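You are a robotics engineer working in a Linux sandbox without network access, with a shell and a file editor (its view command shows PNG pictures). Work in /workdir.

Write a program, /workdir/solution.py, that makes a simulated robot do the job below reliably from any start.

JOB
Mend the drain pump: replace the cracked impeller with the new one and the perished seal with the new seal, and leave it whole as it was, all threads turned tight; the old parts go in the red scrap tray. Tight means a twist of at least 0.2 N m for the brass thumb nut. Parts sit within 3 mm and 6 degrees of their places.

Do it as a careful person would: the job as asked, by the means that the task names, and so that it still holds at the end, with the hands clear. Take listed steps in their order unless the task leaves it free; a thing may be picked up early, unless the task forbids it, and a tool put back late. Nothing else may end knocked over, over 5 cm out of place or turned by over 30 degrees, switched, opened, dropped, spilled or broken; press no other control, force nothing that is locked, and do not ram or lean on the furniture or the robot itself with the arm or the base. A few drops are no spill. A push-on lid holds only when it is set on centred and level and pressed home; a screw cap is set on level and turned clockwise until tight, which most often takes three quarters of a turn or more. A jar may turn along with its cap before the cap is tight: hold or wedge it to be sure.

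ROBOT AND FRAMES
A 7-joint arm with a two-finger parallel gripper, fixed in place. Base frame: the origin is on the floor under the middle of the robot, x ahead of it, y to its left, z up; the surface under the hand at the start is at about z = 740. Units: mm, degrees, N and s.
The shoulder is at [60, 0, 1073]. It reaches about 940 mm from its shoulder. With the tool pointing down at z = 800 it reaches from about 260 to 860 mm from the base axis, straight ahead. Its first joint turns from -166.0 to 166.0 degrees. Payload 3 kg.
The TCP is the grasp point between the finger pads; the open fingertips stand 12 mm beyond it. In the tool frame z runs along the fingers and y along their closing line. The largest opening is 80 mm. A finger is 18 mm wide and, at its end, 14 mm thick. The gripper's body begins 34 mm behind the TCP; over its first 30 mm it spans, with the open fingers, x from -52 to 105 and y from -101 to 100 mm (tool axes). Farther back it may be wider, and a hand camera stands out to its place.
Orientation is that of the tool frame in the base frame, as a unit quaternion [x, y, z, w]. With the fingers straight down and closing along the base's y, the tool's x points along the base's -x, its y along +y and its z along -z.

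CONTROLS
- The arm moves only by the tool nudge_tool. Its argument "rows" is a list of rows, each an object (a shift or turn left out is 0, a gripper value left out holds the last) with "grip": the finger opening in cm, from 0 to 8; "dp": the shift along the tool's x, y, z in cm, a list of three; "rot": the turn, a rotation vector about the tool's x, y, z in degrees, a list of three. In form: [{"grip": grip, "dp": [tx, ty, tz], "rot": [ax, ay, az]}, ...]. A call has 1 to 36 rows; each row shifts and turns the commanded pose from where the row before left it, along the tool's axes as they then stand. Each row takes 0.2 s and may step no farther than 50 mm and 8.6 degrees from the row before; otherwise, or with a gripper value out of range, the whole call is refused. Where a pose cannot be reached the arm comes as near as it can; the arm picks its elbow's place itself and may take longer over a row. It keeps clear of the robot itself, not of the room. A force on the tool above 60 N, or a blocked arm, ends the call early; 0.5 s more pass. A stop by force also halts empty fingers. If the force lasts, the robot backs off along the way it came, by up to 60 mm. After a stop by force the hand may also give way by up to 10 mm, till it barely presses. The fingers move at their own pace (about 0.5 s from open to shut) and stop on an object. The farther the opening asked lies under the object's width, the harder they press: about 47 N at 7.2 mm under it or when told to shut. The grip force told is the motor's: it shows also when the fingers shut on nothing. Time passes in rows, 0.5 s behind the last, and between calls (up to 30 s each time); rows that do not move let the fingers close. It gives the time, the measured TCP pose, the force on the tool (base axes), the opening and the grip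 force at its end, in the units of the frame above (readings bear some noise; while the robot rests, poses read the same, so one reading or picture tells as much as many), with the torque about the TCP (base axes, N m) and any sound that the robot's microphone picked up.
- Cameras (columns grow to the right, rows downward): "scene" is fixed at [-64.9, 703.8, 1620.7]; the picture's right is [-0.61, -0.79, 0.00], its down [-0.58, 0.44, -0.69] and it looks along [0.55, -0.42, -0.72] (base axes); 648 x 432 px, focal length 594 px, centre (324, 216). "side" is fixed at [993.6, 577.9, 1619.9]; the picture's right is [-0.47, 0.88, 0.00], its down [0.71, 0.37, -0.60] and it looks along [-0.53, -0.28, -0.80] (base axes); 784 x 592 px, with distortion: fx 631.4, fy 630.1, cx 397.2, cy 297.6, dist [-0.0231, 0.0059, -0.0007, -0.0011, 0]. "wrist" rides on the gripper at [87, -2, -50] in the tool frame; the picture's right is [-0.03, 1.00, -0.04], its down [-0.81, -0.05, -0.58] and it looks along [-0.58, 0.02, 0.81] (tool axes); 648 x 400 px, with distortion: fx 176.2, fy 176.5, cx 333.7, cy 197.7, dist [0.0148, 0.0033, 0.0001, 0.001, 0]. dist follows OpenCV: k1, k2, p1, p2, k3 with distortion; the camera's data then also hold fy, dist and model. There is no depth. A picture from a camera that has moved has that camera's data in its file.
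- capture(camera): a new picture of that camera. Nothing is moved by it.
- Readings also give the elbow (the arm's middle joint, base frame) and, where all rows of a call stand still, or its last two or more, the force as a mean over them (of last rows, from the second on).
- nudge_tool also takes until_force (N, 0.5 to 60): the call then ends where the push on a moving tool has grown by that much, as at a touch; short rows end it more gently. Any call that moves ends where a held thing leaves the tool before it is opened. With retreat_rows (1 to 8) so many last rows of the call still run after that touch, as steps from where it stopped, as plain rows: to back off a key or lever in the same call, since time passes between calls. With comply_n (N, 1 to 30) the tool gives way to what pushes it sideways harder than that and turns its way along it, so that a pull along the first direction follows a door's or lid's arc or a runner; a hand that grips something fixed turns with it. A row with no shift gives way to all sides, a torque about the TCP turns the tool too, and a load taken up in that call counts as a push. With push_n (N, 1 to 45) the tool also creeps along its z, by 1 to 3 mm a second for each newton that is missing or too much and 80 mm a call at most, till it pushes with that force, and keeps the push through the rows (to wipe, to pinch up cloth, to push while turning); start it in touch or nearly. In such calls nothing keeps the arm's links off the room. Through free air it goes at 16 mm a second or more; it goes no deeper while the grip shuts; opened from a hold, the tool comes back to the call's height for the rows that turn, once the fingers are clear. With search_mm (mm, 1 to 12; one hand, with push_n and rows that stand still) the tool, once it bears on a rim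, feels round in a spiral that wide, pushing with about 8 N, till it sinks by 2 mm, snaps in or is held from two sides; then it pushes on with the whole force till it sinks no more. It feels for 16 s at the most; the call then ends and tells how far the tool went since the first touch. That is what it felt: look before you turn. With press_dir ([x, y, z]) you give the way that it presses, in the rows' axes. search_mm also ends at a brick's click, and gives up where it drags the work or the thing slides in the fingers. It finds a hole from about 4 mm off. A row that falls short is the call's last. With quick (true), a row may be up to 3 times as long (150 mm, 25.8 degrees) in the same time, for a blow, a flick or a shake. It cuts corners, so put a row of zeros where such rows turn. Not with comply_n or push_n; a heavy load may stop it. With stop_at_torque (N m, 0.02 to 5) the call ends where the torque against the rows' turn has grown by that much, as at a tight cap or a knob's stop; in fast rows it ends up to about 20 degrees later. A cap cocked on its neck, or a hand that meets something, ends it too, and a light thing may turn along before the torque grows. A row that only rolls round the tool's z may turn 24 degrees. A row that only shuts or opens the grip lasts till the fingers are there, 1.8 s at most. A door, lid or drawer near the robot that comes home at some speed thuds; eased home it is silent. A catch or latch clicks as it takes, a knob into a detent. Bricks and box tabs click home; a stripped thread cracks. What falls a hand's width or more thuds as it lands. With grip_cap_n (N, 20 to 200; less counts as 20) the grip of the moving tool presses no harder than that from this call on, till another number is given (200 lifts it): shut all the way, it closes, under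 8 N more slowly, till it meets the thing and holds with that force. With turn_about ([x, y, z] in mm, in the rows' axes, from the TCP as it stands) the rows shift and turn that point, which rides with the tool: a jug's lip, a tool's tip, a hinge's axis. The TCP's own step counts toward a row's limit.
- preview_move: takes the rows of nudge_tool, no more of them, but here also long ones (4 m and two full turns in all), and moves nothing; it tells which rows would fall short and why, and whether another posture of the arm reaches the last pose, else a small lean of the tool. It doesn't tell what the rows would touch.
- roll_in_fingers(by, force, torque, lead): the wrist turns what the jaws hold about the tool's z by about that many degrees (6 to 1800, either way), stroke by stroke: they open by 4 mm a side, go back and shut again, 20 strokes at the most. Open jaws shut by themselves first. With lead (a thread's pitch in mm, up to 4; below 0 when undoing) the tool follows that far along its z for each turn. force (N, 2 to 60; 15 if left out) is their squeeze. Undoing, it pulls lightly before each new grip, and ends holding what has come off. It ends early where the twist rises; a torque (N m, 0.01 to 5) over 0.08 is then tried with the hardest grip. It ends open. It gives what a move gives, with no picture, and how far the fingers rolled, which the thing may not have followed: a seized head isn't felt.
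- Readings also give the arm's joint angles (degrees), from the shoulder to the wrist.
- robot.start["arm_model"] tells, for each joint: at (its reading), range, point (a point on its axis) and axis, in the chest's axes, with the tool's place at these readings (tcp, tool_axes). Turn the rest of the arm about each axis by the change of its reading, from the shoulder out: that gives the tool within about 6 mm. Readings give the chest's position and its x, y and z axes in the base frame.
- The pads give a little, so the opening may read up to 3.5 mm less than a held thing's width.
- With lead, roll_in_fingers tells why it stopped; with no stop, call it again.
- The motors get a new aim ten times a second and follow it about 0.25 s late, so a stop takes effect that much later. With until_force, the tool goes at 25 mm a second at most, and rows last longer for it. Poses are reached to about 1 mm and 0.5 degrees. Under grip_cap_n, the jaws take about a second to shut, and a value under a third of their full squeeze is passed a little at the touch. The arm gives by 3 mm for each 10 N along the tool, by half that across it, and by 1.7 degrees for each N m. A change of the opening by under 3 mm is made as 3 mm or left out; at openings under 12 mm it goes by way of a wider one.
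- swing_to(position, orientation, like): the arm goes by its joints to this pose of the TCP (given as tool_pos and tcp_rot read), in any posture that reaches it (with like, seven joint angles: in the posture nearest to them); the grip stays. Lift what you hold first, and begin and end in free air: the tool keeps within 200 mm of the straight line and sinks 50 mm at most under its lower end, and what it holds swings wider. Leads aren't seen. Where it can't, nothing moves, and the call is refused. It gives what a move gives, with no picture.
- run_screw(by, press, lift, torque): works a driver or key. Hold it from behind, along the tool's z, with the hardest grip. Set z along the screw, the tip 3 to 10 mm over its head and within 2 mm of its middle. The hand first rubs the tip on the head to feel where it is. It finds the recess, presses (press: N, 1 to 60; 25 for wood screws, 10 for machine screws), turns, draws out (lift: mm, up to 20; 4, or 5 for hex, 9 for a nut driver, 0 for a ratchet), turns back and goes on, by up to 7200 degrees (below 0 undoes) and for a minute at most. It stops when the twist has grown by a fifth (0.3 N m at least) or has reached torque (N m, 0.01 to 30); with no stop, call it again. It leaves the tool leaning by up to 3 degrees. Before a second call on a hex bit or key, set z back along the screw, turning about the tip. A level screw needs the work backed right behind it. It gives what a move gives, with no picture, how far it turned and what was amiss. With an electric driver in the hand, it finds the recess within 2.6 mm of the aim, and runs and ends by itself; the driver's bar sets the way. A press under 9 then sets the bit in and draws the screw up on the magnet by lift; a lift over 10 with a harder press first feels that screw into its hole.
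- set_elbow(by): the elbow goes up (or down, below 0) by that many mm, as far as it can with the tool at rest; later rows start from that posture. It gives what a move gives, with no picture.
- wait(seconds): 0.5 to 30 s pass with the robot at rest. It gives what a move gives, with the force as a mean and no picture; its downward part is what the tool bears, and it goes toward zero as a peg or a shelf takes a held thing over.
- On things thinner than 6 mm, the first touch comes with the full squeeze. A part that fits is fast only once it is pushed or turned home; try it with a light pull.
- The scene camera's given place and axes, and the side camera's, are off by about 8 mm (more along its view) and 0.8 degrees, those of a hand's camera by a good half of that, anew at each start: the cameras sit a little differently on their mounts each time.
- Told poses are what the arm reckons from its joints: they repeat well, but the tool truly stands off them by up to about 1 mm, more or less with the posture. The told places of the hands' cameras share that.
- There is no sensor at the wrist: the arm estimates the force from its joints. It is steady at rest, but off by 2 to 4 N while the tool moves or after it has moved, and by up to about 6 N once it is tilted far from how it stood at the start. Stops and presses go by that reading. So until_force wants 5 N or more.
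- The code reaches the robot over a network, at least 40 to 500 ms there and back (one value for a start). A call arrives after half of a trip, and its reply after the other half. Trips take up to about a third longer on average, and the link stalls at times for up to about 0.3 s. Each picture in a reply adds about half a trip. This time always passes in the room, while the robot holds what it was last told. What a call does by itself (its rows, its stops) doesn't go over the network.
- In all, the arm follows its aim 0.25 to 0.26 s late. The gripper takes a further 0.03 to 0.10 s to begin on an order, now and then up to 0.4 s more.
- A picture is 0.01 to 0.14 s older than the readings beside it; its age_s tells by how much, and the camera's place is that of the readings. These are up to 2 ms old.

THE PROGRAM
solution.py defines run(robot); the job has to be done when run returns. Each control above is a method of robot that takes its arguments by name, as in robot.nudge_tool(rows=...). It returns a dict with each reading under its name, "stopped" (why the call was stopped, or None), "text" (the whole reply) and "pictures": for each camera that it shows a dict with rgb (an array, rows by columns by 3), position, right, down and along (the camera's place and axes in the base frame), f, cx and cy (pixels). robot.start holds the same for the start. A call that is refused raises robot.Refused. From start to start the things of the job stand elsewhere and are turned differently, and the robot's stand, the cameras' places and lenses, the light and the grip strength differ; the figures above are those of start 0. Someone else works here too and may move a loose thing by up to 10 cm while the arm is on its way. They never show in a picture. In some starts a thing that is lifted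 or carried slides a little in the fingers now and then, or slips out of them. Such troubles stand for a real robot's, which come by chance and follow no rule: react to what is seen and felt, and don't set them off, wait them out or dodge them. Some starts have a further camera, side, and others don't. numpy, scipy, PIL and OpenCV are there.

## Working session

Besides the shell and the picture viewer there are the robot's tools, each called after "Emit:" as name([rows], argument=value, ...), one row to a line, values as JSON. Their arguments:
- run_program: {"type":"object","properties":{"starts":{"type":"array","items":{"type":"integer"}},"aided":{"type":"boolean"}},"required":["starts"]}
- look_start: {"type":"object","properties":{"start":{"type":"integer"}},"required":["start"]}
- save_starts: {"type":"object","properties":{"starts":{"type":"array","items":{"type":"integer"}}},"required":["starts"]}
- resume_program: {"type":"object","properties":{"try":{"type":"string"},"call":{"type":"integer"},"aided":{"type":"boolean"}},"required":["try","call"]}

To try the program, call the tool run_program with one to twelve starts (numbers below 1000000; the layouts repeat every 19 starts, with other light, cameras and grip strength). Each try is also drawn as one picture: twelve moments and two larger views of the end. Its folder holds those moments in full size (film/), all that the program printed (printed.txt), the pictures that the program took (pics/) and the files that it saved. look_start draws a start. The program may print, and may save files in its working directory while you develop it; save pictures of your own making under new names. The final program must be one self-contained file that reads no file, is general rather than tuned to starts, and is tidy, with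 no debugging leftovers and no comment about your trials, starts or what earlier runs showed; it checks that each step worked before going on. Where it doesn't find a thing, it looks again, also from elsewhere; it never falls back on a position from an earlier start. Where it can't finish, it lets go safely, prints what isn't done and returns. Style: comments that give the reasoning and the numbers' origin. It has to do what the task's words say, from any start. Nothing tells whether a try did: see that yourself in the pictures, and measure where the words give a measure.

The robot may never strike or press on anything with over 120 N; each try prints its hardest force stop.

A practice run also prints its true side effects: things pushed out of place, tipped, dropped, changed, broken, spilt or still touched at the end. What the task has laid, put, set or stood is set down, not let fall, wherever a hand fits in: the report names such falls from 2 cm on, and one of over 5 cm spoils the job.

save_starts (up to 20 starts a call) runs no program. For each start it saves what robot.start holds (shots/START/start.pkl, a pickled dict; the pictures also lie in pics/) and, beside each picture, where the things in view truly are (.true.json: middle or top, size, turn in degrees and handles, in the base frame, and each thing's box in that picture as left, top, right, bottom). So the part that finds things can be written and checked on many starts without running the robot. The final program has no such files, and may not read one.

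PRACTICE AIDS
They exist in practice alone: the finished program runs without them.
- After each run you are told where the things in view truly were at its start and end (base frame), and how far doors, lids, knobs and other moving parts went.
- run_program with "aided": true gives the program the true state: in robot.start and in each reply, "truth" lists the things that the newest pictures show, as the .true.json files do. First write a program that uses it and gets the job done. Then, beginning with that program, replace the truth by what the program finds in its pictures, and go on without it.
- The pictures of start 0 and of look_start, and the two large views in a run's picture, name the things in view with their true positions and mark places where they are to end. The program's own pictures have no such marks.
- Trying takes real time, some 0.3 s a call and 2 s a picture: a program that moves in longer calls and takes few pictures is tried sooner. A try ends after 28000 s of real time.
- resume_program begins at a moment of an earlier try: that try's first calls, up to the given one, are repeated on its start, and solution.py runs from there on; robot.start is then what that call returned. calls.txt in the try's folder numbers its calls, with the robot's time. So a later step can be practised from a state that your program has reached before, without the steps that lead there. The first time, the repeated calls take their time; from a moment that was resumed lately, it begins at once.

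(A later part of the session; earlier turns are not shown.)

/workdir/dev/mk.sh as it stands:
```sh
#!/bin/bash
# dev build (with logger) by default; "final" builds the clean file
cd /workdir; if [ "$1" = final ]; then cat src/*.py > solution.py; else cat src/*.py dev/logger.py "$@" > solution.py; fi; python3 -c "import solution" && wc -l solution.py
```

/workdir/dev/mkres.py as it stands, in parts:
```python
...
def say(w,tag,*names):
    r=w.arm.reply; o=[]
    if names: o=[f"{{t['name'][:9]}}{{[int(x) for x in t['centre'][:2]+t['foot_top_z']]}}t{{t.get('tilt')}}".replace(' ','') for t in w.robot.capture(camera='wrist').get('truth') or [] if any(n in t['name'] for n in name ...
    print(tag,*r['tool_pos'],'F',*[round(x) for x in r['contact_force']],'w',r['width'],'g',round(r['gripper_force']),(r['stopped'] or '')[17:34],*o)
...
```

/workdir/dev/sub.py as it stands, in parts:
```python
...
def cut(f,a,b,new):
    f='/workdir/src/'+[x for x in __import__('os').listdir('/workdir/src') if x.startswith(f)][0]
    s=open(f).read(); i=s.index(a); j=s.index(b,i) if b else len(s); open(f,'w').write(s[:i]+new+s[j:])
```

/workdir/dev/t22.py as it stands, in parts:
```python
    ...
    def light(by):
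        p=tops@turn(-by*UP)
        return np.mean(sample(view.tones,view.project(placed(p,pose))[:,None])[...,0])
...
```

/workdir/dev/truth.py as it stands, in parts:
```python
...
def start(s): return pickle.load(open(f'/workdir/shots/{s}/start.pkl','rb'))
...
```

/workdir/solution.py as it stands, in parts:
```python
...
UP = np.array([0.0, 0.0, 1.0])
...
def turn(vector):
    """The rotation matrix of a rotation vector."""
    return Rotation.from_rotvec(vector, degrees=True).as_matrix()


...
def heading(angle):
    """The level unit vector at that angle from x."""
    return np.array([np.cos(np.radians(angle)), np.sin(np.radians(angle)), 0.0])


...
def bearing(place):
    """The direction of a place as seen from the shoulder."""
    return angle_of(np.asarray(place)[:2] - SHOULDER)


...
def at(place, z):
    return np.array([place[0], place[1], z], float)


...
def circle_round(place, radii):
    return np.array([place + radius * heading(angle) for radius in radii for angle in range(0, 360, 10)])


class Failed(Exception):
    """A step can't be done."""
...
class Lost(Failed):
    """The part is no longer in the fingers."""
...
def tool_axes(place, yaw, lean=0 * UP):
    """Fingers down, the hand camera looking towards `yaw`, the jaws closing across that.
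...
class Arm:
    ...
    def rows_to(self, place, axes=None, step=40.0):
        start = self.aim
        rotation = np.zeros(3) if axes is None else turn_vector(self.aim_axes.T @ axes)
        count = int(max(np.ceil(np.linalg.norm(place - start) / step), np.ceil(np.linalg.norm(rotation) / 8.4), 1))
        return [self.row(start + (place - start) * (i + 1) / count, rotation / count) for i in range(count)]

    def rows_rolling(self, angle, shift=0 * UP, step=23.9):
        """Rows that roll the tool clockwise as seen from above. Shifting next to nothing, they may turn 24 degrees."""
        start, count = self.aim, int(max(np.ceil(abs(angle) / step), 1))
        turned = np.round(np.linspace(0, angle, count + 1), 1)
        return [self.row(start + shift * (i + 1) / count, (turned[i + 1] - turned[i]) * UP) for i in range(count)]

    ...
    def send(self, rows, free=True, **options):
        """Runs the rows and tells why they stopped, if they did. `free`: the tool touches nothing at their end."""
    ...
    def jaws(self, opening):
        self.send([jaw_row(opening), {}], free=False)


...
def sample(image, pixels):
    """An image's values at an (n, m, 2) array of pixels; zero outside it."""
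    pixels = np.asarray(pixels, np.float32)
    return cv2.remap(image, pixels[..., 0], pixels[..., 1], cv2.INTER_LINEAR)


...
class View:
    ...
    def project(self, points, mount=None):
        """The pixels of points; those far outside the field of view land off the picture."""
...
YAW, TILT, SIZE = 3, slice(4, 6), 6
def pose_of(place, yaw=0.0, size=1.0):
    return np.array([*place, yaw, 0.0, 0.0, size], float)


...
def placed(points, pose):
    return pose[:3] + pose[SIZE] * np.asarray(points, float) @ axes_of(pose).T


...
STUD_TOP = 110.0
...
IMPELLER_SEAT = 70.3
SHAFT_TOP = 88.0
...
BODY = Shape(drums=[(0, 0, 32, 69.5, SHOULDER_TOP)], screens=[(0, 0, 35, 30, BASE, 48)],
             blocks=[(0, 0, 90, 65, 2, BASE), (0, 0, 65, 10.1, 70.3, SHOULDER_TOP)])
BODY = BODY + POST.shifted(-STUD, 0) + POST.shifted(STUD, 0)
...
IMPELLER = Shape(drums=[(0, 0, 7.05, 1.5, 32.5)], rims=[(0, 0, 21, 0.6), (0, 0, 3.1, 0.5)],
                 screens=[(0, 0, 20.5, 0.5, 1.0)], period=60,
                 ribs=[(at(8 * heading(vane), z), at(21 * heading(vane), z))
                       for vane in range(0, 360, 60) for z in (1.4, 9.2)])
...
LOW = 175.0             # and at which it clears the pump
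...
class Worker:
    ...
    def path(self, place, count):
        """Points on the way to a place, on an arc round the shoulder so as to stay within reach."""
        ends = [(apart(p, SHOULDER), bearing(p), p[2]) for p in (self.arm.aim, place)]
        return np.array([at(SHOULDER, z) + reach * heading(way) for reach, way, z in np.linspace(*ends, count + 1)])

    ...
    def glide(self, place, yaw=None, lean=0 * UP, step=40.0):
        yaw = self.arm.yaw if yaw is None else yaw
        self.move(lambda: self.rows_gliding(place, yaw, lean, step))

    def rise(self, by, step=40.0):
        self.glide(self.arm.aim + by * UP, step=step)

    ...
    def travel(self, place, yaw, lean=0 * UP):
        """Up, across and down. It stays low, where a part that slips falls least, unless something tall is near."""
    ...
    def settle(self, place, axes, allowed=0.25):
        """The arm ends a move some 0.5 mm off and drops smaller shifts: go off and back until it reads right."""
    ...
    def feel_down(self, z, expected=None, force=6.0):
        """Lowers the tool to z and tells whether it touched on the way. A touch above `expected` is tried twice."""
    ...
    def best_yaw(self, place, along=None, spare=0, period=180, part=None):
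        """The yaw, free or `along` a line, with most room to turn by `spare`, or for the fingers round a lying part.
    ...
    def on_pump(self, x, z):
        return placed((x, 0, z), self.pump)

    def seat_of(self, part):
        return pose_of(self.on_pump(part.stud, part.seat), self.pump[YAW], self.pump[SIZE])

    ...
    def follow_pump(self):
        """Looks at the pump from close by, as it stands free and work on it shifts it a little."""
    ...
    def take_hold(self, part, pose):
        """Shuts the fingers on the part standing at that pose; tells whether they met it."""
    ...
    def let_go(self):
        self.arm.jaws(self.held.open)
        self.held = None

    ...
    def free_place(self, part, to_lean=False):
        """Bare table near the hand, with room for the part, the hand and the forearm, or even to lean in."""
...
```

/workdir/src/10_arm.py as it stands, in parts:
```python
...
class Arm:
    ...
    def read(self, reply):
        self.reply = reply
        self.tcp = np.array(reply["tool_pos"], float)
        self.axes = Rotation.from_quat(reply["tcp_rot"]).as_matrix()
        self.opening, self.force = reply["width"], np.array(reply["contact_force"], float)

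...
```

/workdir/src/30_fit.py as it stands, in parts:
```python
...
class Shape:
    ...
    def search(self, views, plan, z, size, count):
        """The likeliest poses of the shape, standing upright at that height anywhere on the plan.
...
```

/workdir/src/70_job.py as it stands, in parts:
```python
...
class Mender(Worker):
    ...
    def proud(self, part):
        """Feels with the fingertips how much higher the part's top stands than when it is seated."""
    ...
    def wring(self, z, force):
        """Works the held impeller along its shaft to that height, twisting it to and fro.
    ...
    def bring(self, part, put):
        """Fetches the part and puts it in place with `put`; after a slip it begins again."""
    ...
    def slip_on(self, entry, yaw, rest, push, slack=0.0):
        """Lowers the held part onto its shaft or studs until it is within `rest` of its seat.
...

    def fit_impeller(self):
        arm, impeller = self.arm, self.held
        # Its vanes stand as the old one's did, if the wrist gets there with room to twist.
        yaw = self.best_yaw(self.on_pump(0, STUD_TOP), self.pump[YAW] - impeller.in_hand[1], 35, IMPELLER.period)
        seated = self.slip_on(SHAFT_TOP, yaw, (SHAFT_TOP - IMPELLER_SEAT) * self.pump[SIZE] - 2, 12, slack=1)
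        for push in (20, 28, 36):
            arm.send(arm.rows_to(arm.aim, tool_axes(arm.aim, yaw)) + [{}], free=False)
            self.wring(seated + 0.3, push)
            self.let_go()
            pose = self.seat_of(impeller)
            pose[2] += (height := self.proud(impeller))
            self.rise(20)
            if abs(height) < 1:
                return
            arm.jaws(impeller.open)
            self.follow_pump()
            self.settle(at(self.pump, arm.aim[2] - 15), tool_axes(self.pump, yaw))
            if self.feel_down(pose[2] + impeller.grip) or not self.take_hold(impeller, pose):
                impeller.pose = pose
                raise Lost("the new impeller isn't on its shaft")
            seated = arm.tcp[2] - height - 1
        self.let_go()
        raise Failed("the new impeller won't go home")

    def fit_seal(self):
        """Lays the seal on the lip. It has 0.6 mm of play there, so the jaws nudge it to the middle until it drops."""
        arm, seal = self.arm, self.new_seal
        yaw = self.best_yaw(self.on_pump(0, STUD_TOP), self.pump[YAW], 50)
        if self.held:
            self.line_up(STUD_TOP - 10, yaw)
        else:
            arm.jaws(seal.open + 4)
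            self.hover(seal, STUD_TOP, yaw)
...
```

```bash
cd /workdir && cat dev/sub.py && python3 - <<'E'
import sys; sys.path.insert(0,'dev')
from sub import *
cut('70','    def fit_impeller(self):','    def fit_seal(self):','''    def grip_hub(self, height):
        """Takes hold of the new impeller again, which stands that high over its seat."""
        arm, impeller, pose = self.arm, self.new_impeller, self.seat_of(self.new_impeller)
        pose[2] += height
        arm.jaws(impeller.open)
        self.settle(at(pose, arm.aim[2] - 15), tool_axes(pose, arm.yaw))
        if self.feel_down(pose[2] + impeller.grip) or not self.take_hold(impeller, pose):
            impeller.pose = pose
            raise Lost("the new impeller isn't on its shaft")

    def set_vanes(self):
        """Makes up for the hub's slip in the pads. Down in the housing, only the vanes' tops catch the light."""
        turns, tops = np.arange(-30, 30), circle_round(12 * UP, (12, 14, 16, 18))[::6]
        for _ in range(3):
            view, pose = self.follow_pump(), self.seat_of(self.new_impeller)
            pixels = view.project(np.array([placed(tops @ turn(by * UP).T, pose) for by in turns]))
            off = turns[sample(view.tones, pixels)[..., 0].mean(1).argmax()]
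            if abs(off) < 4:            # 6 degrees are allowed, and the picture tells it to 2
                return
            self.grip_hub(0)
            self.arm.send(self.arm.rows_rolling(off, step=4) + [{}], free=False)
            self.let_go()
            self.rise(40)

    def fit_impeller(self):
        arm, impeller = self.arm, self.held
        # Its vanes are to stand as the old one's did.
        yaw = self.best_yaw(self.on_pump(0, STUD_TOP), self.pump[YAW] - impeller.in_hand[1], 35, IMPELLER.period)
        seated = self.slip_on(SHAFT_TOP, yaw, (SHAFT_TOP - IMPELLER_SEAT) * self.pump[SIZE] - 2, 12, slack=1)
        for push in (20, 28, 36):
            arm.send(arm.rows_to(arm.aim, tool_axes(arm.aim, yaw)) + [{}], free=False)
            self.wring(seated + 0.3, push)
            self.let_go()
            height = self.proud(impeller)
            self.rise(20)
            if abs(height) < 1:
                return self.set_vanes()
            self.follow_pump()
            self.grip_hub(height)
            seated = arm.tcp[2] - height - 1
        self.let_go()
        raise Failed("the new impeller won't go home")

''')
E
grep -n "def fit_seal" -B4 -A2 src/70_job.py
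cat > dev/x2.py <<'E'
def exp(w,robot):
    arm=w.arm; S=w.pump[SIZE]; w.pump_shape=BODY
    w.nuts[0].pose=pose_of((594,81,w.table),0,S); w.nuts[1].pose=pose_of((655,71,w.table),0,S)
    say(w,'start','cover')
    w.held=w.cover; w.cover.pose=None; w.cover.in_hand=(np.array([0,0,w.cover.grip]),90)
    place=w.free_place(w.cover,True); yaw=bearing(place)
    w.travel(at(place,w.table+LOW),yaw)
    w.glide(at(place,w.table+LOW),yaw,-80*heading(yaw))
    w.feel_down(w.table+62); say(w,'low','cover')
    w.let_go()
    w.glide(at(place,w.table+LOW),yaw,arm.lean); w.glide(arm.aim)
    w.cover.pose=pose_of(place,0,S)
    say(w,'dropped','cover')
    f=w.stand_up
    def g(top): f(top); say(w,'stood','cover')
    w.stand_up=g
    w.bring(w.cover,w.park); say(w,'parked','cover')
E
python3 dev/mkres.py runs/052_start64 take_stock dev/x2.py
```

```text
def sub(f,a,b):
    f='/workdir/src/'+[x for x in __import__('os').listdir('/workdir/src') if x.startswith(f)][0] if not f.endswith('.py') else f
    s=open(f).read(); assert s.count(a)==1,(f,a,s.count(a)); open(f,'w').write(s.replace(a,b))

def cut(f,a,b,new):
    f='/workdir/src/'+[x for x in __import__('os').listdir('/workdir/src') if x.startswith(f)][0]
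    s=open(f).read(); i=s.index(a); j=s.index(b,i) if b else len(s); open(f,'w').write(s[:i]+new+s[j:])
430-            seated = arm.tcp[2] - height - 1
431-        self.let_go()
432-        raise Failed("the new impeller won't go home")
433-
434:    def fit_seal(self):
435-        """Lays the seal on the lip. It has 0.6 mm of play there, so the jaws nudge it to the middle until it drops."""
436-        arm, seal = self.arm, self.new_seal
```

Emit:
resume_program(try="052_start64", call=115, aided=true)

```text
start 64: the program ran to its end; ended at 413 s after 59 calls; force stops 0; side effects: the hand isn't clear of pump cover; picture: runs/056_start64/film.png
truly, at the start (base frame, mm): drain pump middle [810.0, 213.0, 799.0], turned -83.0 degrees; new impeller middle [499.0, 155.0, 763.0], turned 22.0 degrees; new seal middle [667.0, -99.0, 761.0], turned -112.0 degrees; pump cover middle [810.0, 213.0, 849.0], turned -83.0 degrees; brass thumb nut middle [804.0, 265.0, 844.0], turned -83.0 degrees; brass thumb nut middle [817.0, 160.0, 844.0], turned -83.0 degrees; perished seal middle [810.0, 213.0, 826.0], turned -83.0 degrees; pump scrap top [760.0, 490.0, 750.0], turned -102.0 degrees; peaches jar middle [574.0, 327.0, 809.0], turned 155.0 degrees
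truly, at the end (base frame, mm): drain pump middle [810.0, 213.0, 799.0], turned -83.0 degrees; new impeller middle [499.0, 155.0, 763.0], turned 22.0 degrees; new seal middle [667.0, -99.0, 761.0], turned -112.0 degrees; pump cover middle [520.0, -203.0, 766.0], turned 76.0 degrees; brass thumb nut middle [594.0, 81.0, 755.0], turned 47.0 degrees; brass thumb nut middle [655.0, 71.0, 755.0], turned 53.0 degrees; cracked impeller middle [810.0, 213.0, 830.0], turned -83.0 degrees; perished seal middle [810.0, 213.0, 826.0], turned -83.0 degrees; pump scrap top [760.0, 490.0, 750.0], turned -102.0 degrees; spares board middle [621.0, -81.0, 752.0], turned -112.0 degrees; night light carton middle [846.0, -318.0, 849.0], turned 106.0 degrees; rice box middle [941.0, -67.0, 841.0], turned -47.0 degrees
start 583.7 -253.1 818.8 F 0 1 2 w 30.7 g 46  pumpcove[583,-253,790,829]t0
low 531.8 -217.7 823.7 F 0 1 -1 w 30.7 g 46  pumpcove[524,-214,787,856]t80
dropped 531.7 -217.1 936.8 F 1 0 1 w 44.7 g 0  pumpcove[549,-225,732,806]t117
stood 531.1 -217.6 818.5 F 1 0 3 w 44.2 g 0  pumpcove[515,-212,746,785]t0
parked 519.5 -203.6 812.7 F -1 2 2 w 44.7 g 0  pumpcove[520,-203,746,785]t0
```

```bash
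cd /workdir && dev/mk.sh && awk 'length>120' src/*.py
```

```text
1892 solution.py
```

Emit:
run_program(starts=[71,72,73,74,75,76,77,78,79,80,81,82], aided=true)

```text
start 71: the program ran to its end; ended at 884 s after 376 calls; force stops 0; side effects: none; picture: runs/057_start71/film.png
truly, at the start (base frame, mm): drain pump middle [747.0, 319.0, 799.0], turned -41.0 degrees; new impeller middle [507.0, 222.0, 762.0], turned 83.0 degrees; new seal middle [667.0, 12.0, 761.0], turned -114.0 degrees; pump cover middle [747.0, 319.0, 849.0], turned -41.0 degrees; brass thumb nut middle [707.0, 354.0, 844.0], turned -41.0 degrees; brass thumb nut middle [788.0, 284.0, 844.0], turned -41.0 degrees; perished seal middle [747.0, 319.0, 826.0], turned -41.0 degrees; pump scrap top [591.0, 520.0, 750.0], turned -108.0 degrees; red scrap tray middle [591.0, 520.0, 758.0], turned -108.0 degrees
truly, at the end (base frame, mm): drain pump middle [747.0, 318.0, 799.0], turned -41.0 degrees; new impeller middle [747.0, 318.0, 830.0], turned 80.0 degrees; new seal middle [747.0, 318.0, 826.0], turned 48.0 degrees; pump cover middle [746.0, 318.0, 849.0], turned -42.0 degrees; brass thumb nut middle [707.0, 353.0, 844.0], turned -23.0 degrees; brass thumb nut middle [787.0, 283.0, 844.0], turned -41.0 degrees; cracked impeller middle [535.0, 518.0, 766.0], turned -28.0 degrees; perished seal middle [605.0, 526.0, 753.0], turned 65.0 degrees; pump scrap top [591.0, 521.0, 750.0], turned -109.0 degrees; red scrap tray middle [591.0, 521.0, 758.0], turned -109.0 degrees
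The pump is put together with its new parts.

start 72: the program ran to its end; ended at 926 s after 374 calls; force stops 0; side effects: none; picture: runs/057_start72/film.png
truly, at the start (base frame, mm): drain pump middle [424.0, 508.0, 801.0], turned -63.0 degrees; new impeller middle [388.0, 201.0, 769.0], turned 78.0 degrees; new seal middle [540.0, 152.0, 761.0], turned -93.0 degrees; pump cover middle [424.0, 508.0, 853.0], turned -63.0 degrees; brass thumb nut middle [399.0, 557.0, 848.0], turned -63.0 degrees; brass thumb nut middle [449.0, 458.0, 848.0], turned -63.0 degrees; perished seal middle [424.0, 508.0, 830.0], turned -63.0 degrees; pump scrap top [411.0, 714.0, 749.0], turned -85.0 degrees; spares board middle [487.0, 155.0, 751.0], turned -93.0 degrees
truly, at the end (base frame, mm): drain pump middle [422.0, 507.0, 801.0], turned -63.0 degrees; new impeller middle [422.0, 507.0, 834.0], turned 56.0 degrees; new seal middle [423.0, 507.0, 830.0], turned 26.0 degrees; pump cover middle [422.0, 508.0, 853.0], turned -63.0 degrees; brass thumb nut middle [397.0, 556.0, 848.0], turned 21.0 degrees; brass thumb nut middle [448.0, 457.0, 848.0], turned -7.0 degrees; cracked impeller middle [361.0, 685.0, 767.0], turned 119.0 degrees; perished seal middle [421.0, 729.0, 752.0], turned -86.0 degrees; pump scrap top [412.0, 716.0, 749.0], turned -85.0 degrees; red scrap tray middle [412.0, 716.0, 757.0], turned -85.0 degrees; rice box middle [744.0, 452.0, 840.0], turned -54.0 degrees
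truly, parts that move: brown carton back bottom flap turns from 90 (shut) to 0 (open) degrees: 0 at the start, 0 to 0 on the way, 0 at the end; brown carton right bottom flap turns from 90 (shut) to 0 (open) degrees: -0 at the start, -0 to -0 on the way, -0 at the end
The pump is put together with its new parts.

start 73: the program ran to its end; ended at 804 s after 360 calls; force stops 0; side effects: none; picture: runs/057_start73/film.png
truly, at the start (base frame, mm): drain pump middle [373.0, 472.0, 788.0], turned -120.0 degrees; new impeller middle [550.0, 328.0, 752.0], turned -106.0 degrees; new seal middle [538.0, 214.0, 751.0], turned -76.0 degrees; pump cover middle [373.0, 472.0, 837.0], turned -120.0 degrees; brass thumb nut middle [399.0, 517.0, 832.0], turned -120.0 degrees; brass thumb nut middle [347.0, 427.0, 832.0], turned -120.0 degrees; perished seal middle [373.0, 472.0, 815.0], turned -120.0 degrees; pump scrap top [370.0, 709.0, 740.0], turned -89.0 degrees; black beans tin middle [592.0, 17.0, 791.0], turned -28.0 degrees; spares board middle [489.0, 202.0, 741.0], turned -76.0 degrees; spring water bottle middle [770.0, 197.0, 883.0], turned 149.0 degrees
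truly, at the end (base frame, mm): drain pump middle [372.0, 471.0, 788.0], turned -119.0 degrees; new impeller middle [372.0, 471.0, 819.0], turned -118.0 degrees; new seal middle [372.0, 470.0, 815.0], turned -31.0 degrees; pump cover middle [373.0, 471.0, 837.0], turned -119.0 degrees; brass thumb nut middle [397.0, 516.0, 832.0], turned -146.0 degrees; brass thumb nut middle [347.0, 425.0, 832.0], turned -141.0 degrees; cracked impeller middle [329.0, 691.0, 757.0], turned -118.0 degrees; perished seal middle [381.0, 714.0, 743.0], turned -99.0 degrees; pump scrap top [370.0, 709.0, 740.0], turned -89.0 degrees; red scrap tray middle [370.0, 709.0, 749.0], turned -89.0 degrees
The pump is put together with its new parts.

start 74: the program ran to its end; ended at 692 s after 357 calls; force stops 0; side effects: none; picture: runs/057_start74/film.png
truly, at the start (base frame, mm): drain pump middle [628.0, 293.0, 795.0], turned -73.0 degrees; new impeller middle [693.0, 121.0, 758.0], turned -154.0 degrees; new seal middle [639.0, -56.0, 756.0], turned -99.0 degrees; pump cover middle [628.0, 293.0, 846.0], turned -73.0 degrees; brass thumb nut middle [612.0, 345.0, 841.0], turned -73.0 degrees; brass thumb nut middle [645.0, 242.0, 841.0], turned -73.0 degrees; perished seal middle [628.0, 293.0, 823.0], turned -72.0 degrees; pump scrap top [642.0, 509.0, 745.0], turned -83.0 degrees; peas tin middle [422.0, 112.0, 796.0], turned -4.0 degrees; spares board middle [591.0, -49.0, 746.0], turned -99.0 degrees
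truly, at the end (base frame, mm): drain pump middle [628.0, 293.0, 795.0], turned -73.0 degrees; new impeller middle [628.0, 292.0, 827.0], turned -133.0 degrees; new seal middle [628.0, 293.0, 823.0], turned 13.0 degrees; pump cover middle [628.0, 293.0, 846.0], turned -73.0 degrees; brass thumb nut middle [611.0, 344.0, 841.0], turned -82.0 degrees; brass thumb nut middle [644.0, 241.0, 841.0], turned -86.0 degrees; cracked impeller middle [593.0, 488.0, 762.0], turned -67.0 degrees; perished seal middle [655.0, 516.0, 748.0], turned -84.0 degrees; pump scrap top [644.0, 510.0, 745.0], turned -83.0 degrees; red scrap tray middle [644.0, 510.0, 753.0], turned -83.0 degrees; peas tin middle [422.0, 112.0, 796.0], turned -4.0 degrees
The pump is put together with its new parts.

start 75: the program ran to its end; ended at 739 s after 375 calls; force stops 0; side effects: none; picture: runs/057_start75/film.png
truly, at the start (base frame, mm): drain pump middle [747.0, 218.0, 789.0], turned -133.0 degrees; new impeller middle [788.0, 32.0, 755.0], turned 19.0 degrees; new seal middle [649.0, -13.0, 753.0], turned -101.0 degrees; pump cover middle [747.0, 218.0, 838.0], turned -133.0 degrees; brass thumb nut middle [782.0, 255.0, 833.0], turned -133.0 degrees; brass thumb nut middle [712.0, 181.0, 833.0], turned -133.0 degrees; pump scrap top [635.0, 553.0, 743.0], turned -114.0 degrees; lubricant can middle [506.0, 360.0, 833.0], turned 83.0 degrees
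truly, at the end (base frame, mm): drain pump middle [747.0, 218.0, 789.0], turned -134.0 degrees; new impeller middle [746.0, 218.0, 820.0], turned 46.0 degrees; new seal middle [747.0, 218.0, 816.0], turned -44.0 degrees; pump cover middle [747.0, 218.0, 838.0], turned -134.0 degrees; brass thumb nut middle [782.0, 255.0, 833.0], turned 98.0 degrees; brass thumb nut middle [711.0, 181.0, 833.0], turned 112.0 degrees; cracked impeller middle [587.0, 548.0, 759.0], turned -114.0 degrees; perished seal middle [651.0, 560.0, 746.0], turned -114.0 degrees; pump scrap top [635.0, 553.0, 743.0], turned -114.0 degrees; pickles jar middle [946.0, 84.0, 801.0], turned 163.0 degrees; lubricant can middle [506.0, 360.0, 833.0], turned 83.0 degrees
The pump is put together with its new parts.

start 76: the program ran to its end; ended at 798 s after 376 calls; force stops 0; side effects: none; picture: runs/057_start76/film.png
truly, at the start (base frame, mm): drain pump middle [444.0, 399.0, 794.0], turned -72.0 degrees; new impeller middle [480.0, 152.0, 757.0], turned -2.0 degrees; new seal middle [544.0, 35.0, 756.0], turned -79.0 degrees; pump cover middle [444.0, 399.0, 845.0], turned -72.0 degrees; brass thumb nut middle [427.0, 450.0, 840.0], turned -72.0 degrees; brass thumb nut middle [461.0, 348.0, 840.0], turned -72.0 degrees; perished seal middle [444.0, 399.0, 822.0], turned -72.0 degrees; pump scrap top [548.0, 588.0, 744.0], turned -133.0 degrees; peaches jar middle [337.0, 182.0, 803.0], turned 137.0 degrees
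truly, at the end (base frame, mm): drain pump middle [444.0, 399.0, 794.0], turned -72.0 degrees; new impeller middle [444.0, 399.0, 826.0], turned -11.0 degrees; new seal middle [444.0, 399.0, 822.0], turned 19.0 degrees; pump cover middle [444.0, 399.0, 845.0], turned -71.0 degrees; brass thumb nut middle [427.0, 450.0, 840.0], turned 71.0 degrees; brass thumb nut middle [461.0, 348.0, 840.0], turned 57.0 degrees; cracked impeller middle [573.0, 539.0, 761.0], turned 99.0 degrees; perished seal middle [544.0, 601.0, 747.0], turned -133.0 degrees; pump scrap top [549.0, 588.0, 744.0], turned -133.0 degrees; red scrap tray middle [549.0, 588.0, 752.0], turned -133.0 degrees; peaches jar middle [337.0, 182.0, 803.0], turned 137.0 degrees
truly, parts that move: brown carton back bottom flap turns from 90 (shut) to 0 (open) degrees: 0 at the start, 0 to 0 on the way, 0 at the end; brown carton right bottom flap turns from 90 (shut) to 0 (open) degrees: -0 at the start, -0 to -0 on the way, -0 at the end; brown carton back wall turns from 90 (shut) to 0 (open) degrees: 178 at the start, 178 to 178 on the way, 178 at the end; brown carton back top flap turns from 90 (shut) to 0 (open) degrees: 0 at the start, 0 to 0 on the way, 0 at the end
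The pump is put together with its new parts.

start 77: the program ran to its end; ended at 833 s after 398 calls; force stops 0; side effects: none; picture: runs/057_start77/film.png
truly, at the start (base frame, mm): drain pump middle [485.0, 474.0, 785.0], turned -49.0 degrees; new impeller middle [644.0, 141.0, 750.0], turned 175.0 degrees; new seal middle [543.0, 123.0, 749.0], turned -75.0 degrees; pump cover middle [485.0, 474.0, 833.0], turned -49.0 degrees; brass thumb nut middle [452.0, 512.0, 828.0], turned -49.0 degrees; brass thumb nut middle [519.0, 435.0, 828.0], turned -49.0 degrees; perished seal middle [485.0, 474.0, 811.0], turned -49.0 degrees; pump scrap top [352.0, 612.0, 738.0], turned -66.0 degrees; rice box middle [381.0, 292.0, 829.0], turned 67.0 degrees; red scrap tray middle [352.0, 612.0, 747.0], turned -66.0 degrees
truly, at the end (base frame, mm): drain pump middle [484.0, 473.0, 785.0], turned -48.0 degrees; new impeller middle [484.0, 473.0, 815.0], turned -53.0 degrees; new seal middle [484.0, 474.0, 811.0], turned 40.0 degrees; pump cover middle [484.0, 475.0, 833.0], turned -48.0 degrees; brass thumb nut middle [450.0, 511.0, 828.0], turned 4.0 degrees; brass thumb nut middle [517.0, 435.0, 828.0], turned 30.0 degrees; cracked impeller middle [316.0, 571.0, 754.0], turned 30.0 degrees; perished seal middle [359.0, 629.0, 741.0], turned -68.0 degrees; pump scrap top [352.0, 612.0, 738.0], turned -66.0 degrees; rice box middle [381.0, 292.0, 829.0], turned 67.0 degrees; red scrap tray middle [352.0, 612.0, 747.0], turned -66.0 degrees
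The pump is put together with its new parts.

start 78: the program ran to its end; ended at 809 s after 391 calls; force stops 0; side effects: none; picture: runs/057_start78/film.png
truly, at the start (base frame, mm): drain pump middle [467.0, 391.0, 788.0], turned -142.0 degrees; new impeller middle [524.0, 240.0, 751.0], turned 33.0 degrees; new seal middle [668.0, 121.0, 748.0], turned -68.0 degrees; pump cover middle [467.0, 391.0, 840.0], turned -142.0 degrees; brass thumb nut middle [510.0, 424.0, 834.0], turned -142.0 degrees; brass thumb nut middle [424.0, 357.0, 834.0], turned -142.0 degrees; perished seal middle [467.0, 391.0, 816.0], turned -142.0 degrees; pump scrap top [332.0, 613.0, 737.0], turned -89.0 degrees; spares board middle [619.0, 101.0, 739.0], turned -68.0 degrees
truly, at the end (base frame, mm): drain pump middle [467.0, 390.0, 788.0], turned -142.0 degrees; new impeller middle [467.0, 390.0, 820.0], turned 38.0 degrees; new seal middle [467.0, 391.0, 816.0], turned -52.0 degrees; pump cover middle [467.0, 391.0, 840.0], turned -142.0 degrees; brass thumb nut middle [510.0, 424.0, 834.0], turned 166.0 degrees; brass thumb nut middle [424.0, 357.0, 834.0], turned -141.0 degrees; cracked impeller middle [285.0, 596.0, 755.0], turned -115.0 degrees; perished seal middle [346.0, 618.0, 741.0], turned -91.0 degrees; pump scrap top [332.0, 614.0, 737.0], turned -89.0 degrees; red scrap tray middle [332.0, 614.0, 746.0], turned -89.0 degrees
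The pump is put together with its new parts.

start 79: the program ran to its end; ended at 710 s after 378 calls; force stops 0; side effects: none; picture: runs/057_start79/film.png
truly, at the start (base frame, mm): drain pump middle [643.0, 250.0, 795.0], turned -131.0 degrees; new impeller middle [531.0, 42.0, 764.0], turned -63.0 degrees; new seal middle [579.0, -26.0, 756.0], turned -110.0 degrees; pump cover middle [643.0, 250.0, 846.0], turned -131.0 degrees; brass thumb nut middle [679.0, 292.0, 841.0], turned -131.0 degrees; brass thumb nut middle [607.0, 209.0, 841.0], turned -131.0 degrees; pump scrap top [508.0, 541.0, 744.0], turned -89.0 degrees; pickles jar middle [360.0, 318.0, 803.0], turned 93.0 degrees
truly, at the end (base frame, mm): drain pump middle [642.0, 250.0, 795.0], turned -131.0 degrees; new impeller middle [642.0, 250.0, 827.0], turned -71.0 degrees; new seal middle [642.0, 250.0, 823.0], turned -41.0 degrees; pump cover middle [642.0, 250.0, 846.0], turned -131.0 degrees; brass thumb nut middle [677.0, 291.0, 841.0], turned -9.0 degrees; brass thumb nut middle [606.0, 209.0, 841.0], turned 9.0 degrees; cracked impeller middle [455.0, 525.0, 762.0], turned -111.0 degrees; perished seal middle [520.0, 553.0, 748.0], turned -90.0 degrees; pump scrap top [508.0, 541.0, 744.0], turned -89.0 degrees; pickles jar middle [360.0, 318.0, 803.0], turned 93.0 degrees
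The pump is put together with its new parts.

start 80: the program ran to its end; ended at 372 s after 137 calls; force stops 0; side effects: none; picture: runs/057_start80/film.png
truly, at the start (base frame, mm): drain pump middle [655.0, 185.0, 785.0], turned -96.0 degrees; new impeller middle [392.0, 58.0, 749.0], turned 120.0 degrees; new seal middle [547.0, -155.0, 748.0], turned -103.0 degrees; pump cover middle [655.0, 185.0, 835.0], turned -96.0 degrees; brass thumb nut middle [661.0, 237.0, 829.0], turned -96.0 degrees; brass thumb nut middle [650.0, 132.0, 829.0], turned -96.0 degrees; pump scrap top [648.0, 392.0, 736.0], turned -99.0 degrees
truly, at the end (base frame, mm): drain pump middle [655.0, 185.0, 785.0], turned -96.0 degrees; new impeller middle [392.0, 58.0, 749.0], turned 120.0 degrees; new seal middle [547.0, -155.0, 748.0], turned -103.0 degrees; pump cover middle [655.0, 185.0, 835.0], turned -96.0 degrees; brass thumb nut middle [978.0, 369.0, 746.0], turned 7.0 degrees; brass thumb nut middle [503.0, 36.0, 740.0], turned 38.0 degrees; pump scrap top [648.0, 392.0, 736.0], turned -99.0 degrees; spares board middle [499.0, -144.0, 738.0], turned -103.0 degrees
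Trying again, as the thumb nut slipped from the fingers.
Stopped, as the thumb nut can't be found or reached. Not done: taking off the nuts and the cover; scrapping the old impeller and seal; fitting the new impeller; fitting the new seal; refitting the cover and tightening the nuts.

start 81: the program ran to its end; ended at 700 s after 380 calls; force stops 0; side effects: none; picture: runs/057_start81/film.png
truly, at the start (base frame, mm): drain pump middle [607.0, 464.0, 796.0], turned -127.0 degrees; new impeller middle [750.0, 61.0, 760.0], turned -50.0 degrees; new seal middle [532.0, 95.0, 758.0], turned -94.0 degrees; pump cover middle [607.0, 464.0, 848.0], turned -127.0 degrees; brass thumb nut middle [639.0, 507.0, 842.0], turned -127.0 degrees; brass thumb nut middle [574.0, 421.0, 842.0], turned -127.0 degrees; cracked impeller middle [607.0, 464.0, 828.0], turned -127.0 degrees; pump scrap top [533.0, 675.0, 747.0], turned -79.0 degrees; spares board middle [480.0, 99.0, 749.0], turned -94.0 degrees
truly, at the end (base frame, mm): drain pump middle [606.0, 463.0, 796.0], turned -126.0 degrees; new impeller middle [606.0, 464.0, 828.0], turned -65.0 degrees; new seal middle [606.0, 464.0, 824.0], turned -37.0 degrees; pump cover middle [607.0, 463.0, 848.0], turned -126.0 degrees; brass thumb nut middle [638.0, 507.0, 842.0], turned 98.0 degrees; brass thumb nut middle [574.0, 420.0, 842.0], turned 106.0 degrees; cracked impeller middle [490.0, 647.0, 764.0], turned -120.0 degrees; perished seal middle [543.0, 681.0, 750.0], turned -92.0 degrees; pump scrap top [533.0, 676.0, 747.0], turned -79.0 degrees; red scrap tray middle [533.0, 676.0, 756.0], turned -79.0 degrees
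The pump is put together with its new parts.

start 82: the program ran to its end; ended at 807 s after 352 calls; force stops 0; side effects: none; picture: runs/057_start82/film.png
truly, at the start (base frame, mm): drain pump middle [546.0, 568.0, 798.0], turned -96.0 degrees; new impeller middle [425.0, 383.0, 764.0], turned -82.0 degrees; new seal middle [645.0, 207.0, 763.0], turned -76.0 degrees; pump cover middle [546.0, 568.0, 846.0], turned -96.0 degrees; brass thumb nut middle [552.0, 618.0, 841.0], turned -96.0 degrees; brass thumb nut middle [541.0, 517.0, 841.0], turned -96.0 degrees; pump scrap top [477.0, 733.0, 752.0], turned -61.0 degrees; lubricant can middle [335.0, 521.0, 842.0], turned 64.0 degrees
truly, at the end (base frame, mm): drain pump middle [545.0, 568.0, 798.0], turned -96.0 degrees; new impeller middle [545.0, 568.0, 828.0], turned -156.0 degrees; new seal middle [545.0, 568.0, 825.0], turned -11.0 degrees; pump cover middle [546.0, 568.0, 846.0], turned -96.0 degrees; brass thumb nut middle [551.0, 618.0, 841.0], turned -69.0 degrees; brass thumb nut middle [540.0, 517.0, 841.0], turned -49.0 degrees; cracked impeller middle [448.0, 694.0, 768.0], turned -95.0 degrees; perished seal middle [485.0, 744.0, 755.0], turned -72.0 degrees; pump scrap top [478.0, 734.0, 752.0], turned -61.0 degrees; lubricant can middle [335.0, 521.0, 842.0], turned 64.0 degrees; red scrap tray middle [478.0, 734.0, 761.0], turned -61.0 degrees
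The pump is put together with its new parts.
```

```bash
cd /workdir && cp -r src bak/src_057; grep -n "LEFT" runs/057_start80/log.txt | cut -c1-200; n=$(grep -n "slipped" runs/057_start80/log.txt | head -1 | cut -d: -f1); sed -n "$((n-12)),$((n+50))p" runs/057_start80/log.txt | sed -E 's/^ +//; s/ +/ /g' | grep -v '^L ' | cut -c1-170
```

```text
249:    #97 t273.7 n12  [648.8, 244.9, 908.3] [   0.1   -0.  -145.6] F [0.4, 0.3, 0.2] Tz 0.02 w 0.0 g 47.4 q 73.4 -157.4 STOP in row 4:  LEFT
< take_hold True
in_hand ([ 0.36 -0. 19.33],157.58)
#94 t268.9 n14 [660.8, 236.7, 846.3] [ -0.1 0.1 -145.6] F [-0.2, -0.3, -0.5] Tz 0.08 w 26.2 g 63.4 q 67.6 -157.6 
#95 t270.2 n2 [660.7, 237.1, 849.8] [ -0.1 0.1 -145.6] F [0.6, -0.2, -0.5] Tz -0.01 w 26.2 g 63.3 q 67.8 -157.6 
#96 t271.9 n4 {'until_force': 9} [660.7, 237.2, 864.3] [ -0.2 0.3 -145.6] F [-0.5, 0.4, -0.6] Tz -0.08 w 26.2 g 63.5 q 68.9 -158.0 
< take_off True
> park
> free_place thumb nut
< free_place [492.94 315.13 732.49]
< best_yaw 216.05
> set_down [492.94 315.13 732.49] 216.05
#97 t273.7 n12 [648.8, 244.9, 908.3] [ 0.1 -0. -145.6] F [0.4, 0.3, 0.2] Tz 0.02 w 0.0 g 47.4 q 73.4 -157.4 STOP in row 4: LEFT
! set_down Lost('the thumb nut slipped from the fingers')
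! park Lost('the thumb nut slipped from the fingers')
> fetch thumb nut
> take_off thumb nut 0
< stroke (-73.45,214.55)
> ease_arm
#98 t276.3 n0 {'by': 300} [648.7, 245.6, 907.7] [ 0. 0. -145.6] F [0.3, 0.4, -0.5] Tz -0.02 w 0.0 g 48.0 q 10.3 -187.8 
#99 t280.3 n15 [661.1, 236.4, 878.5] [ -0.2 0. -73.5] F [0.5, 0.8, 1.5] Tz 0.13 w 0.0 g 48.2 q -35.1 78.1 
#100 v014 T:d-pump[655.0,185.0,732.0,837.0]y-96t0 T:p-cover[655.0,185.0,815.0,854.0]y-96t0 T:p-seal[655.0,185.0,809.0,815.0]y-96t0
> proud thumb nut
#101 t282.3 n1 [660.7, 236.3, 880.2] [ -0.2 0. -73.4] F [0.5, 0.1, 1.5] Tz 0.12 w 0.0 g 47.5 q -35.2 78.1 
#102 t284.0 n2 [660.7, 236.4, 880.2] [ 0.2 -0.4 -73.3] F [0.7, 1.1, 0.3] Tz 0.11 w 9.9 g 0.0 q -35.4 78.4 
> feel_down 844.00
#103 t287.9 n15 {'until_force': 6.0} [660.6, 236.1, 844.2] [ 0.2 -0.4 -73.3] F [0.1, 0.7, 0.8] Tz 0.07 w 9.9 g 0.1 q -34.1 76.5 
< feel_down False
#104 t289.0 n1 [660.6, 235.9, 849.9] [ 0.1 -0.3 -73.3] F [0.8, -0.7, 0.1] Tz -0.1 w 9.9 g 0.1 q -34.4 76.7 
< proud -5.80
< take_off False
> seek thumb nut
< best_yaw 84.26
> ease_arm
#105 t290.7 n0 {'by': 300} [660.6, 235.5, 850.4] [ 0.3 -0. -73.5] F [0.0, 0.2, 0.8] Tz -0.03 w 9.9 g 0.0 q -15.0 87.0 
#106 t294.4 n13 [660.8, 238.2, 877.4] [ 0.2 0. 84.2] F [0.4, -0.2, 0.7] Tz 0.11 w 9.9 g 0.0 q 10.7 -57.6 
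#107 t295.9 n2 [660.5, 238.0, 877.1] [ 0.1 0.1 84.2] F [0.5, -0.5, 0.9] Tz 0.12 w 49.9 g 0.1 q 10.7 -57.6 
#108 v015 T:d-pump[655.0,185.0,732.0,837.0]y-96t0 T:p-cover[655.0,185.0,815.0,854.0]y-96t0 T:c-impeller[655.0,185.0,799.0,833.0]y-96t0
> spot thumb nut [660.56 237.22 821.27 83.98 0. 0. 0.95] 1v
> look_from_above [627.5 320.92 821.27]
> ease_arm
#109 t301.4 n17 [649.7, 334.3, 1082.9] [-0.3 20.8 29.4] F [0.5, 0.6, -0.9] Tz 0.08 w 49.9 g 0.1 q 6.5 1.8 
#110 t303.0 n2 [649.8, 334.2, 1082.9] [-0.3 20.8 29.4] F [0.8, 0.6, -0.7] Tz 0.08 w 80.1 g 0.1 q 6.5 1.7 
#111 v016
> look_from_above [693.63 153.51 821.27]
> ease_arm
#112 t306.2 n7 [720.0, 159.9, 1082.1] [-0.2 20.9 13.5] F [0.5, -0.4, -0.8] Tz -0.03 w 80.1 g 0.0 q 2.1 0.6 
#113 v017
```

View /workdir/runs/057_start80/film.png

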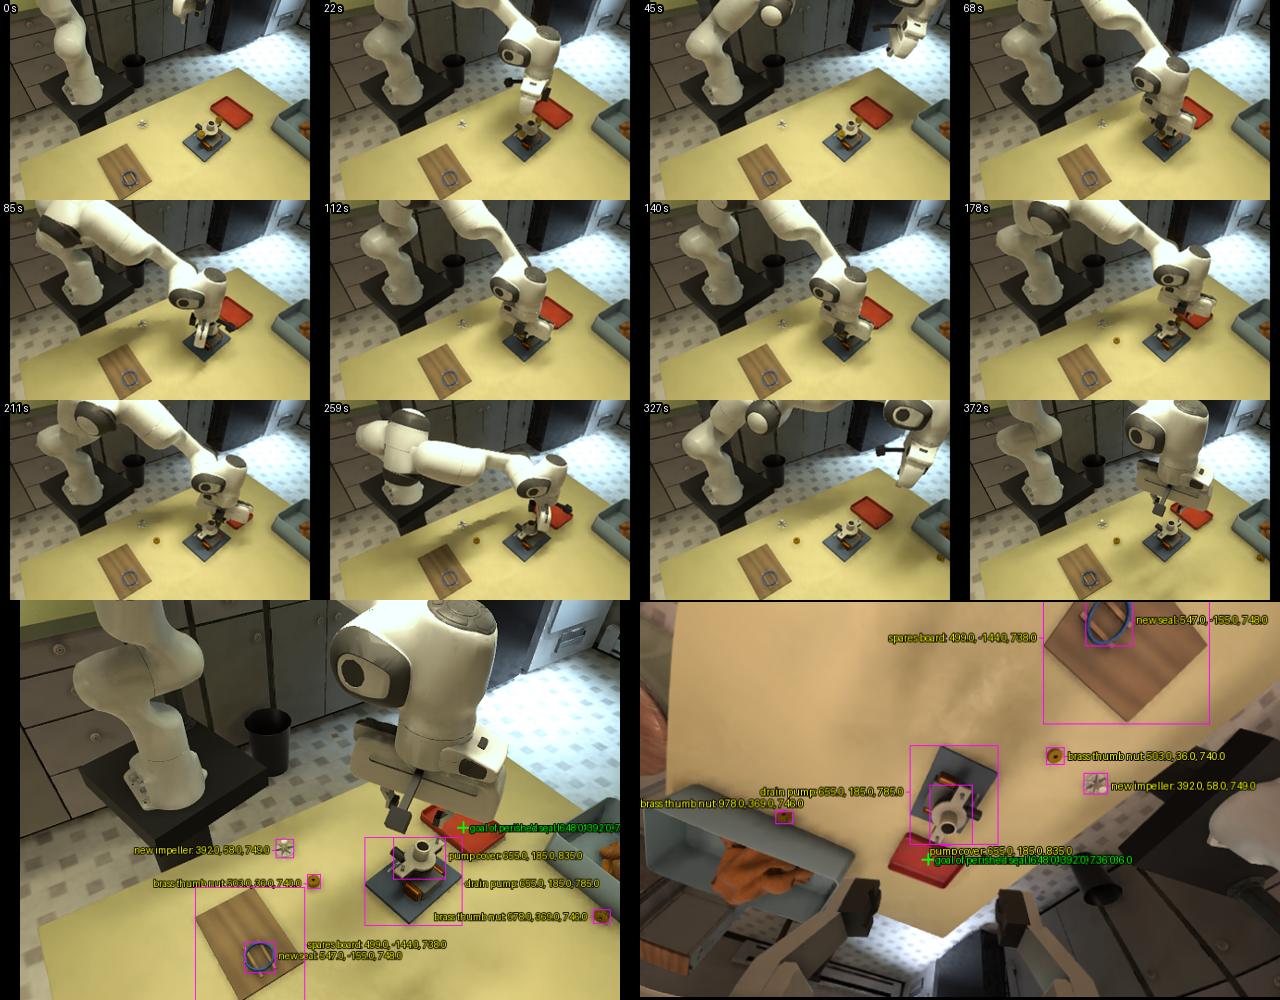

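```bash
cd /workdir && cat > dev/t23.py <<'E'
import glob,re,numpy as np
n=0
for f in sorted(glob.glob('runs/0*/log.txt')):
    if int(f[5:8]) not in (28,29,32,36,42,43,45,52,57): continue
    L=open(f).read(); n+=1
    m=re.search(r'PUMP \[([^\]]*)\]',L)
    if not m: continue
    P=np.array(m.group(1).split(),float); last=-1
    for m in re.finditer(r"Lost\('the (.*) slipped",L):
        a=re.findall(r'#(\d+) t[\d.]+ n\d+ .*?\[(-?[\d.]+), (-?[\d.]+), (-?[\d.]+)\] \[',L[max(0,m.start()-2500):m.start()])[-1]
        if a[0]==last: continue
        last=a[0]; p=np.array(a[1:],float)
        key={'thumb nut':'b-nut','cover':'p-cover','new seal':'n-seal','perished seal':'p-seal','new impeller':'n-impeller','cracked impeller':'c-impeller'}[m.group(1)]
        t=re.search(r'T:'+key+r'\[([^\]]*)\]y-?\d+t(\d+)',L[m.end():m.end()+9000])
        out='?' if not t else 'moved %3.0f z%3.0f tilt %s'%(np.hypot(*(np.array(t.group(1).split(','),float)[:2]-p[:2])),float(t.group(1).split(',')[2])-P[2],t.group(2))
        print(f[5:-8],'%-16s'%m.group(1),'from pump %3.0f tcp %3.0f'%(np.hypot(*(p-P[:3])[:2]),p[2]-P[2]),out)
print(n)
E
python3 dev/t23.py | sort -k2,3 -s
```

```text
88
028_start1 cover            from pump 276 tcp 185 moved   4 z  1 tilt 0
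032_start11 cover            from pump   1 tcp 175 moved   0 z 86 tilt 0
052_start64 cover            from pump 294 tcp 350 moved  48 z-25 tilt 117
042_start29 new impeller     from pump 251 tcp 175 moved  52 z-14 tilt 104
043_start46 new impeller     from pump 226 tcp 174 moved  69 z -1 tilt 0
029_start4 new seal         from pump   0 tcp 120 moved 355 z 12 tilt 0
029_start4 new seal         from pump   1 tcp 120 moved 356 z 12 tilt 0
042_start34 new seal         from pump   1 tcp 126 moved 372 z 12 tilt 0
029_start0 thumb nut        from pump  55 tcp 134 ?
032_start15 thumb nut        from pump 143 tcp 175 moved  51 z -2 tilt 90
032_start16 thumb nut        from pump 197 tcp 174 moved   8 z  0 tilt 0
036_start24 thumb nut        from pump  54 tcp 140 moved   1 z 97 tilt 0
042_start30 thumb nut        from pump 216 tcp 174 moved   2 z  0 tilt 0
045_start47 thumb nut        from pump 135 tcp 175 moved 114 z -0 tilt 0
045_start59 thumb nut        from pump  53 tcp 177 ?
052_start60 thumb nut        from pump  54 tcp 170 moved 109 z 93 tilt 0
057_start80 thumb nut        from pump  61 tcp 176 ?
```

```bash
cd /workdir && cat > dev/t24.py <<'E'
import glob,re,numpy as np
A=[];H=[]
for f in sorted(glob.glob('runs/0*/log.txt')):
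    if int(f[5:8]) not in (45,52,57): continue
    L=open(f).read()
    P=np.array(re.search(r'PUMP \[([^\]]*)\]',L).group(1).split(),float)
    for m in list(re.finditer(r"> free_place thumb nut\n *< free_place \[([^\]]*)\]",L))[:2]:
        a=re.findall(r'#(\d+) t[\d.]+ n\d+ .*?\[(-?[\d.]+), (-?[\d.]+), (-?[\d.]+)\] \[',L[max(0,m.start()-1500):m.start()])[-1]
        p=np.array(a[1:],float)[:2]; q=np.array(m.group(1).split(),float)[:2]
        u=p-P[:2]; v=q-p
        A.append(round(np.degrees(np.arccos(u@v/np.linalg.norm(u)/np.linalg.norm(v)))))
        H.append(int(re.search(r' n(\d+) ',L[m.end():]).group(1))-round(np.linalg.norm(v)/40))
print(sorted(A)); print(sorted(H))
E
python3 dev/t24.py
```

```text
[2, 6, 6, 7, 8, 13, 14, 15, 18, 21, 28, 28, 30, 32, 33, 36, 37, 42, 43, 44, 45, 46, 46, 46, 47, 48, 49, 50, 50, 51, 52, 52, 53, 54, 55, 55, 56, 58, 58, 60, 62, 62, 63, 64, 66, 68, 69, 70, 71, 78, 79, 83, 83, 91, 92, 103, 103, 115, 118, 121, 122, 123, 127, 127, 132, 132, 136, 140, 140, 143, 154, 163]
[6, 6, 6, 6, 6, 6, 6, 7, 7, 7, 7, 7, 7, 7, 7, 7, 7, 7, 7, 7, 7, 7, 7, 7, 7, 7, 7, 7, 7, 7, 7, 7, 7, 7, 7, 7, 7, 7, 7, 8, 8, 8, 8, 8, 8, 8, 8, 8, 8, 8, 8, 8, 8, 8, 8, 8, 8, 8, 8, 8, 8, 8, 8, 8, 8, 8, 8, 8, 8, 8, 9, 19]
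```

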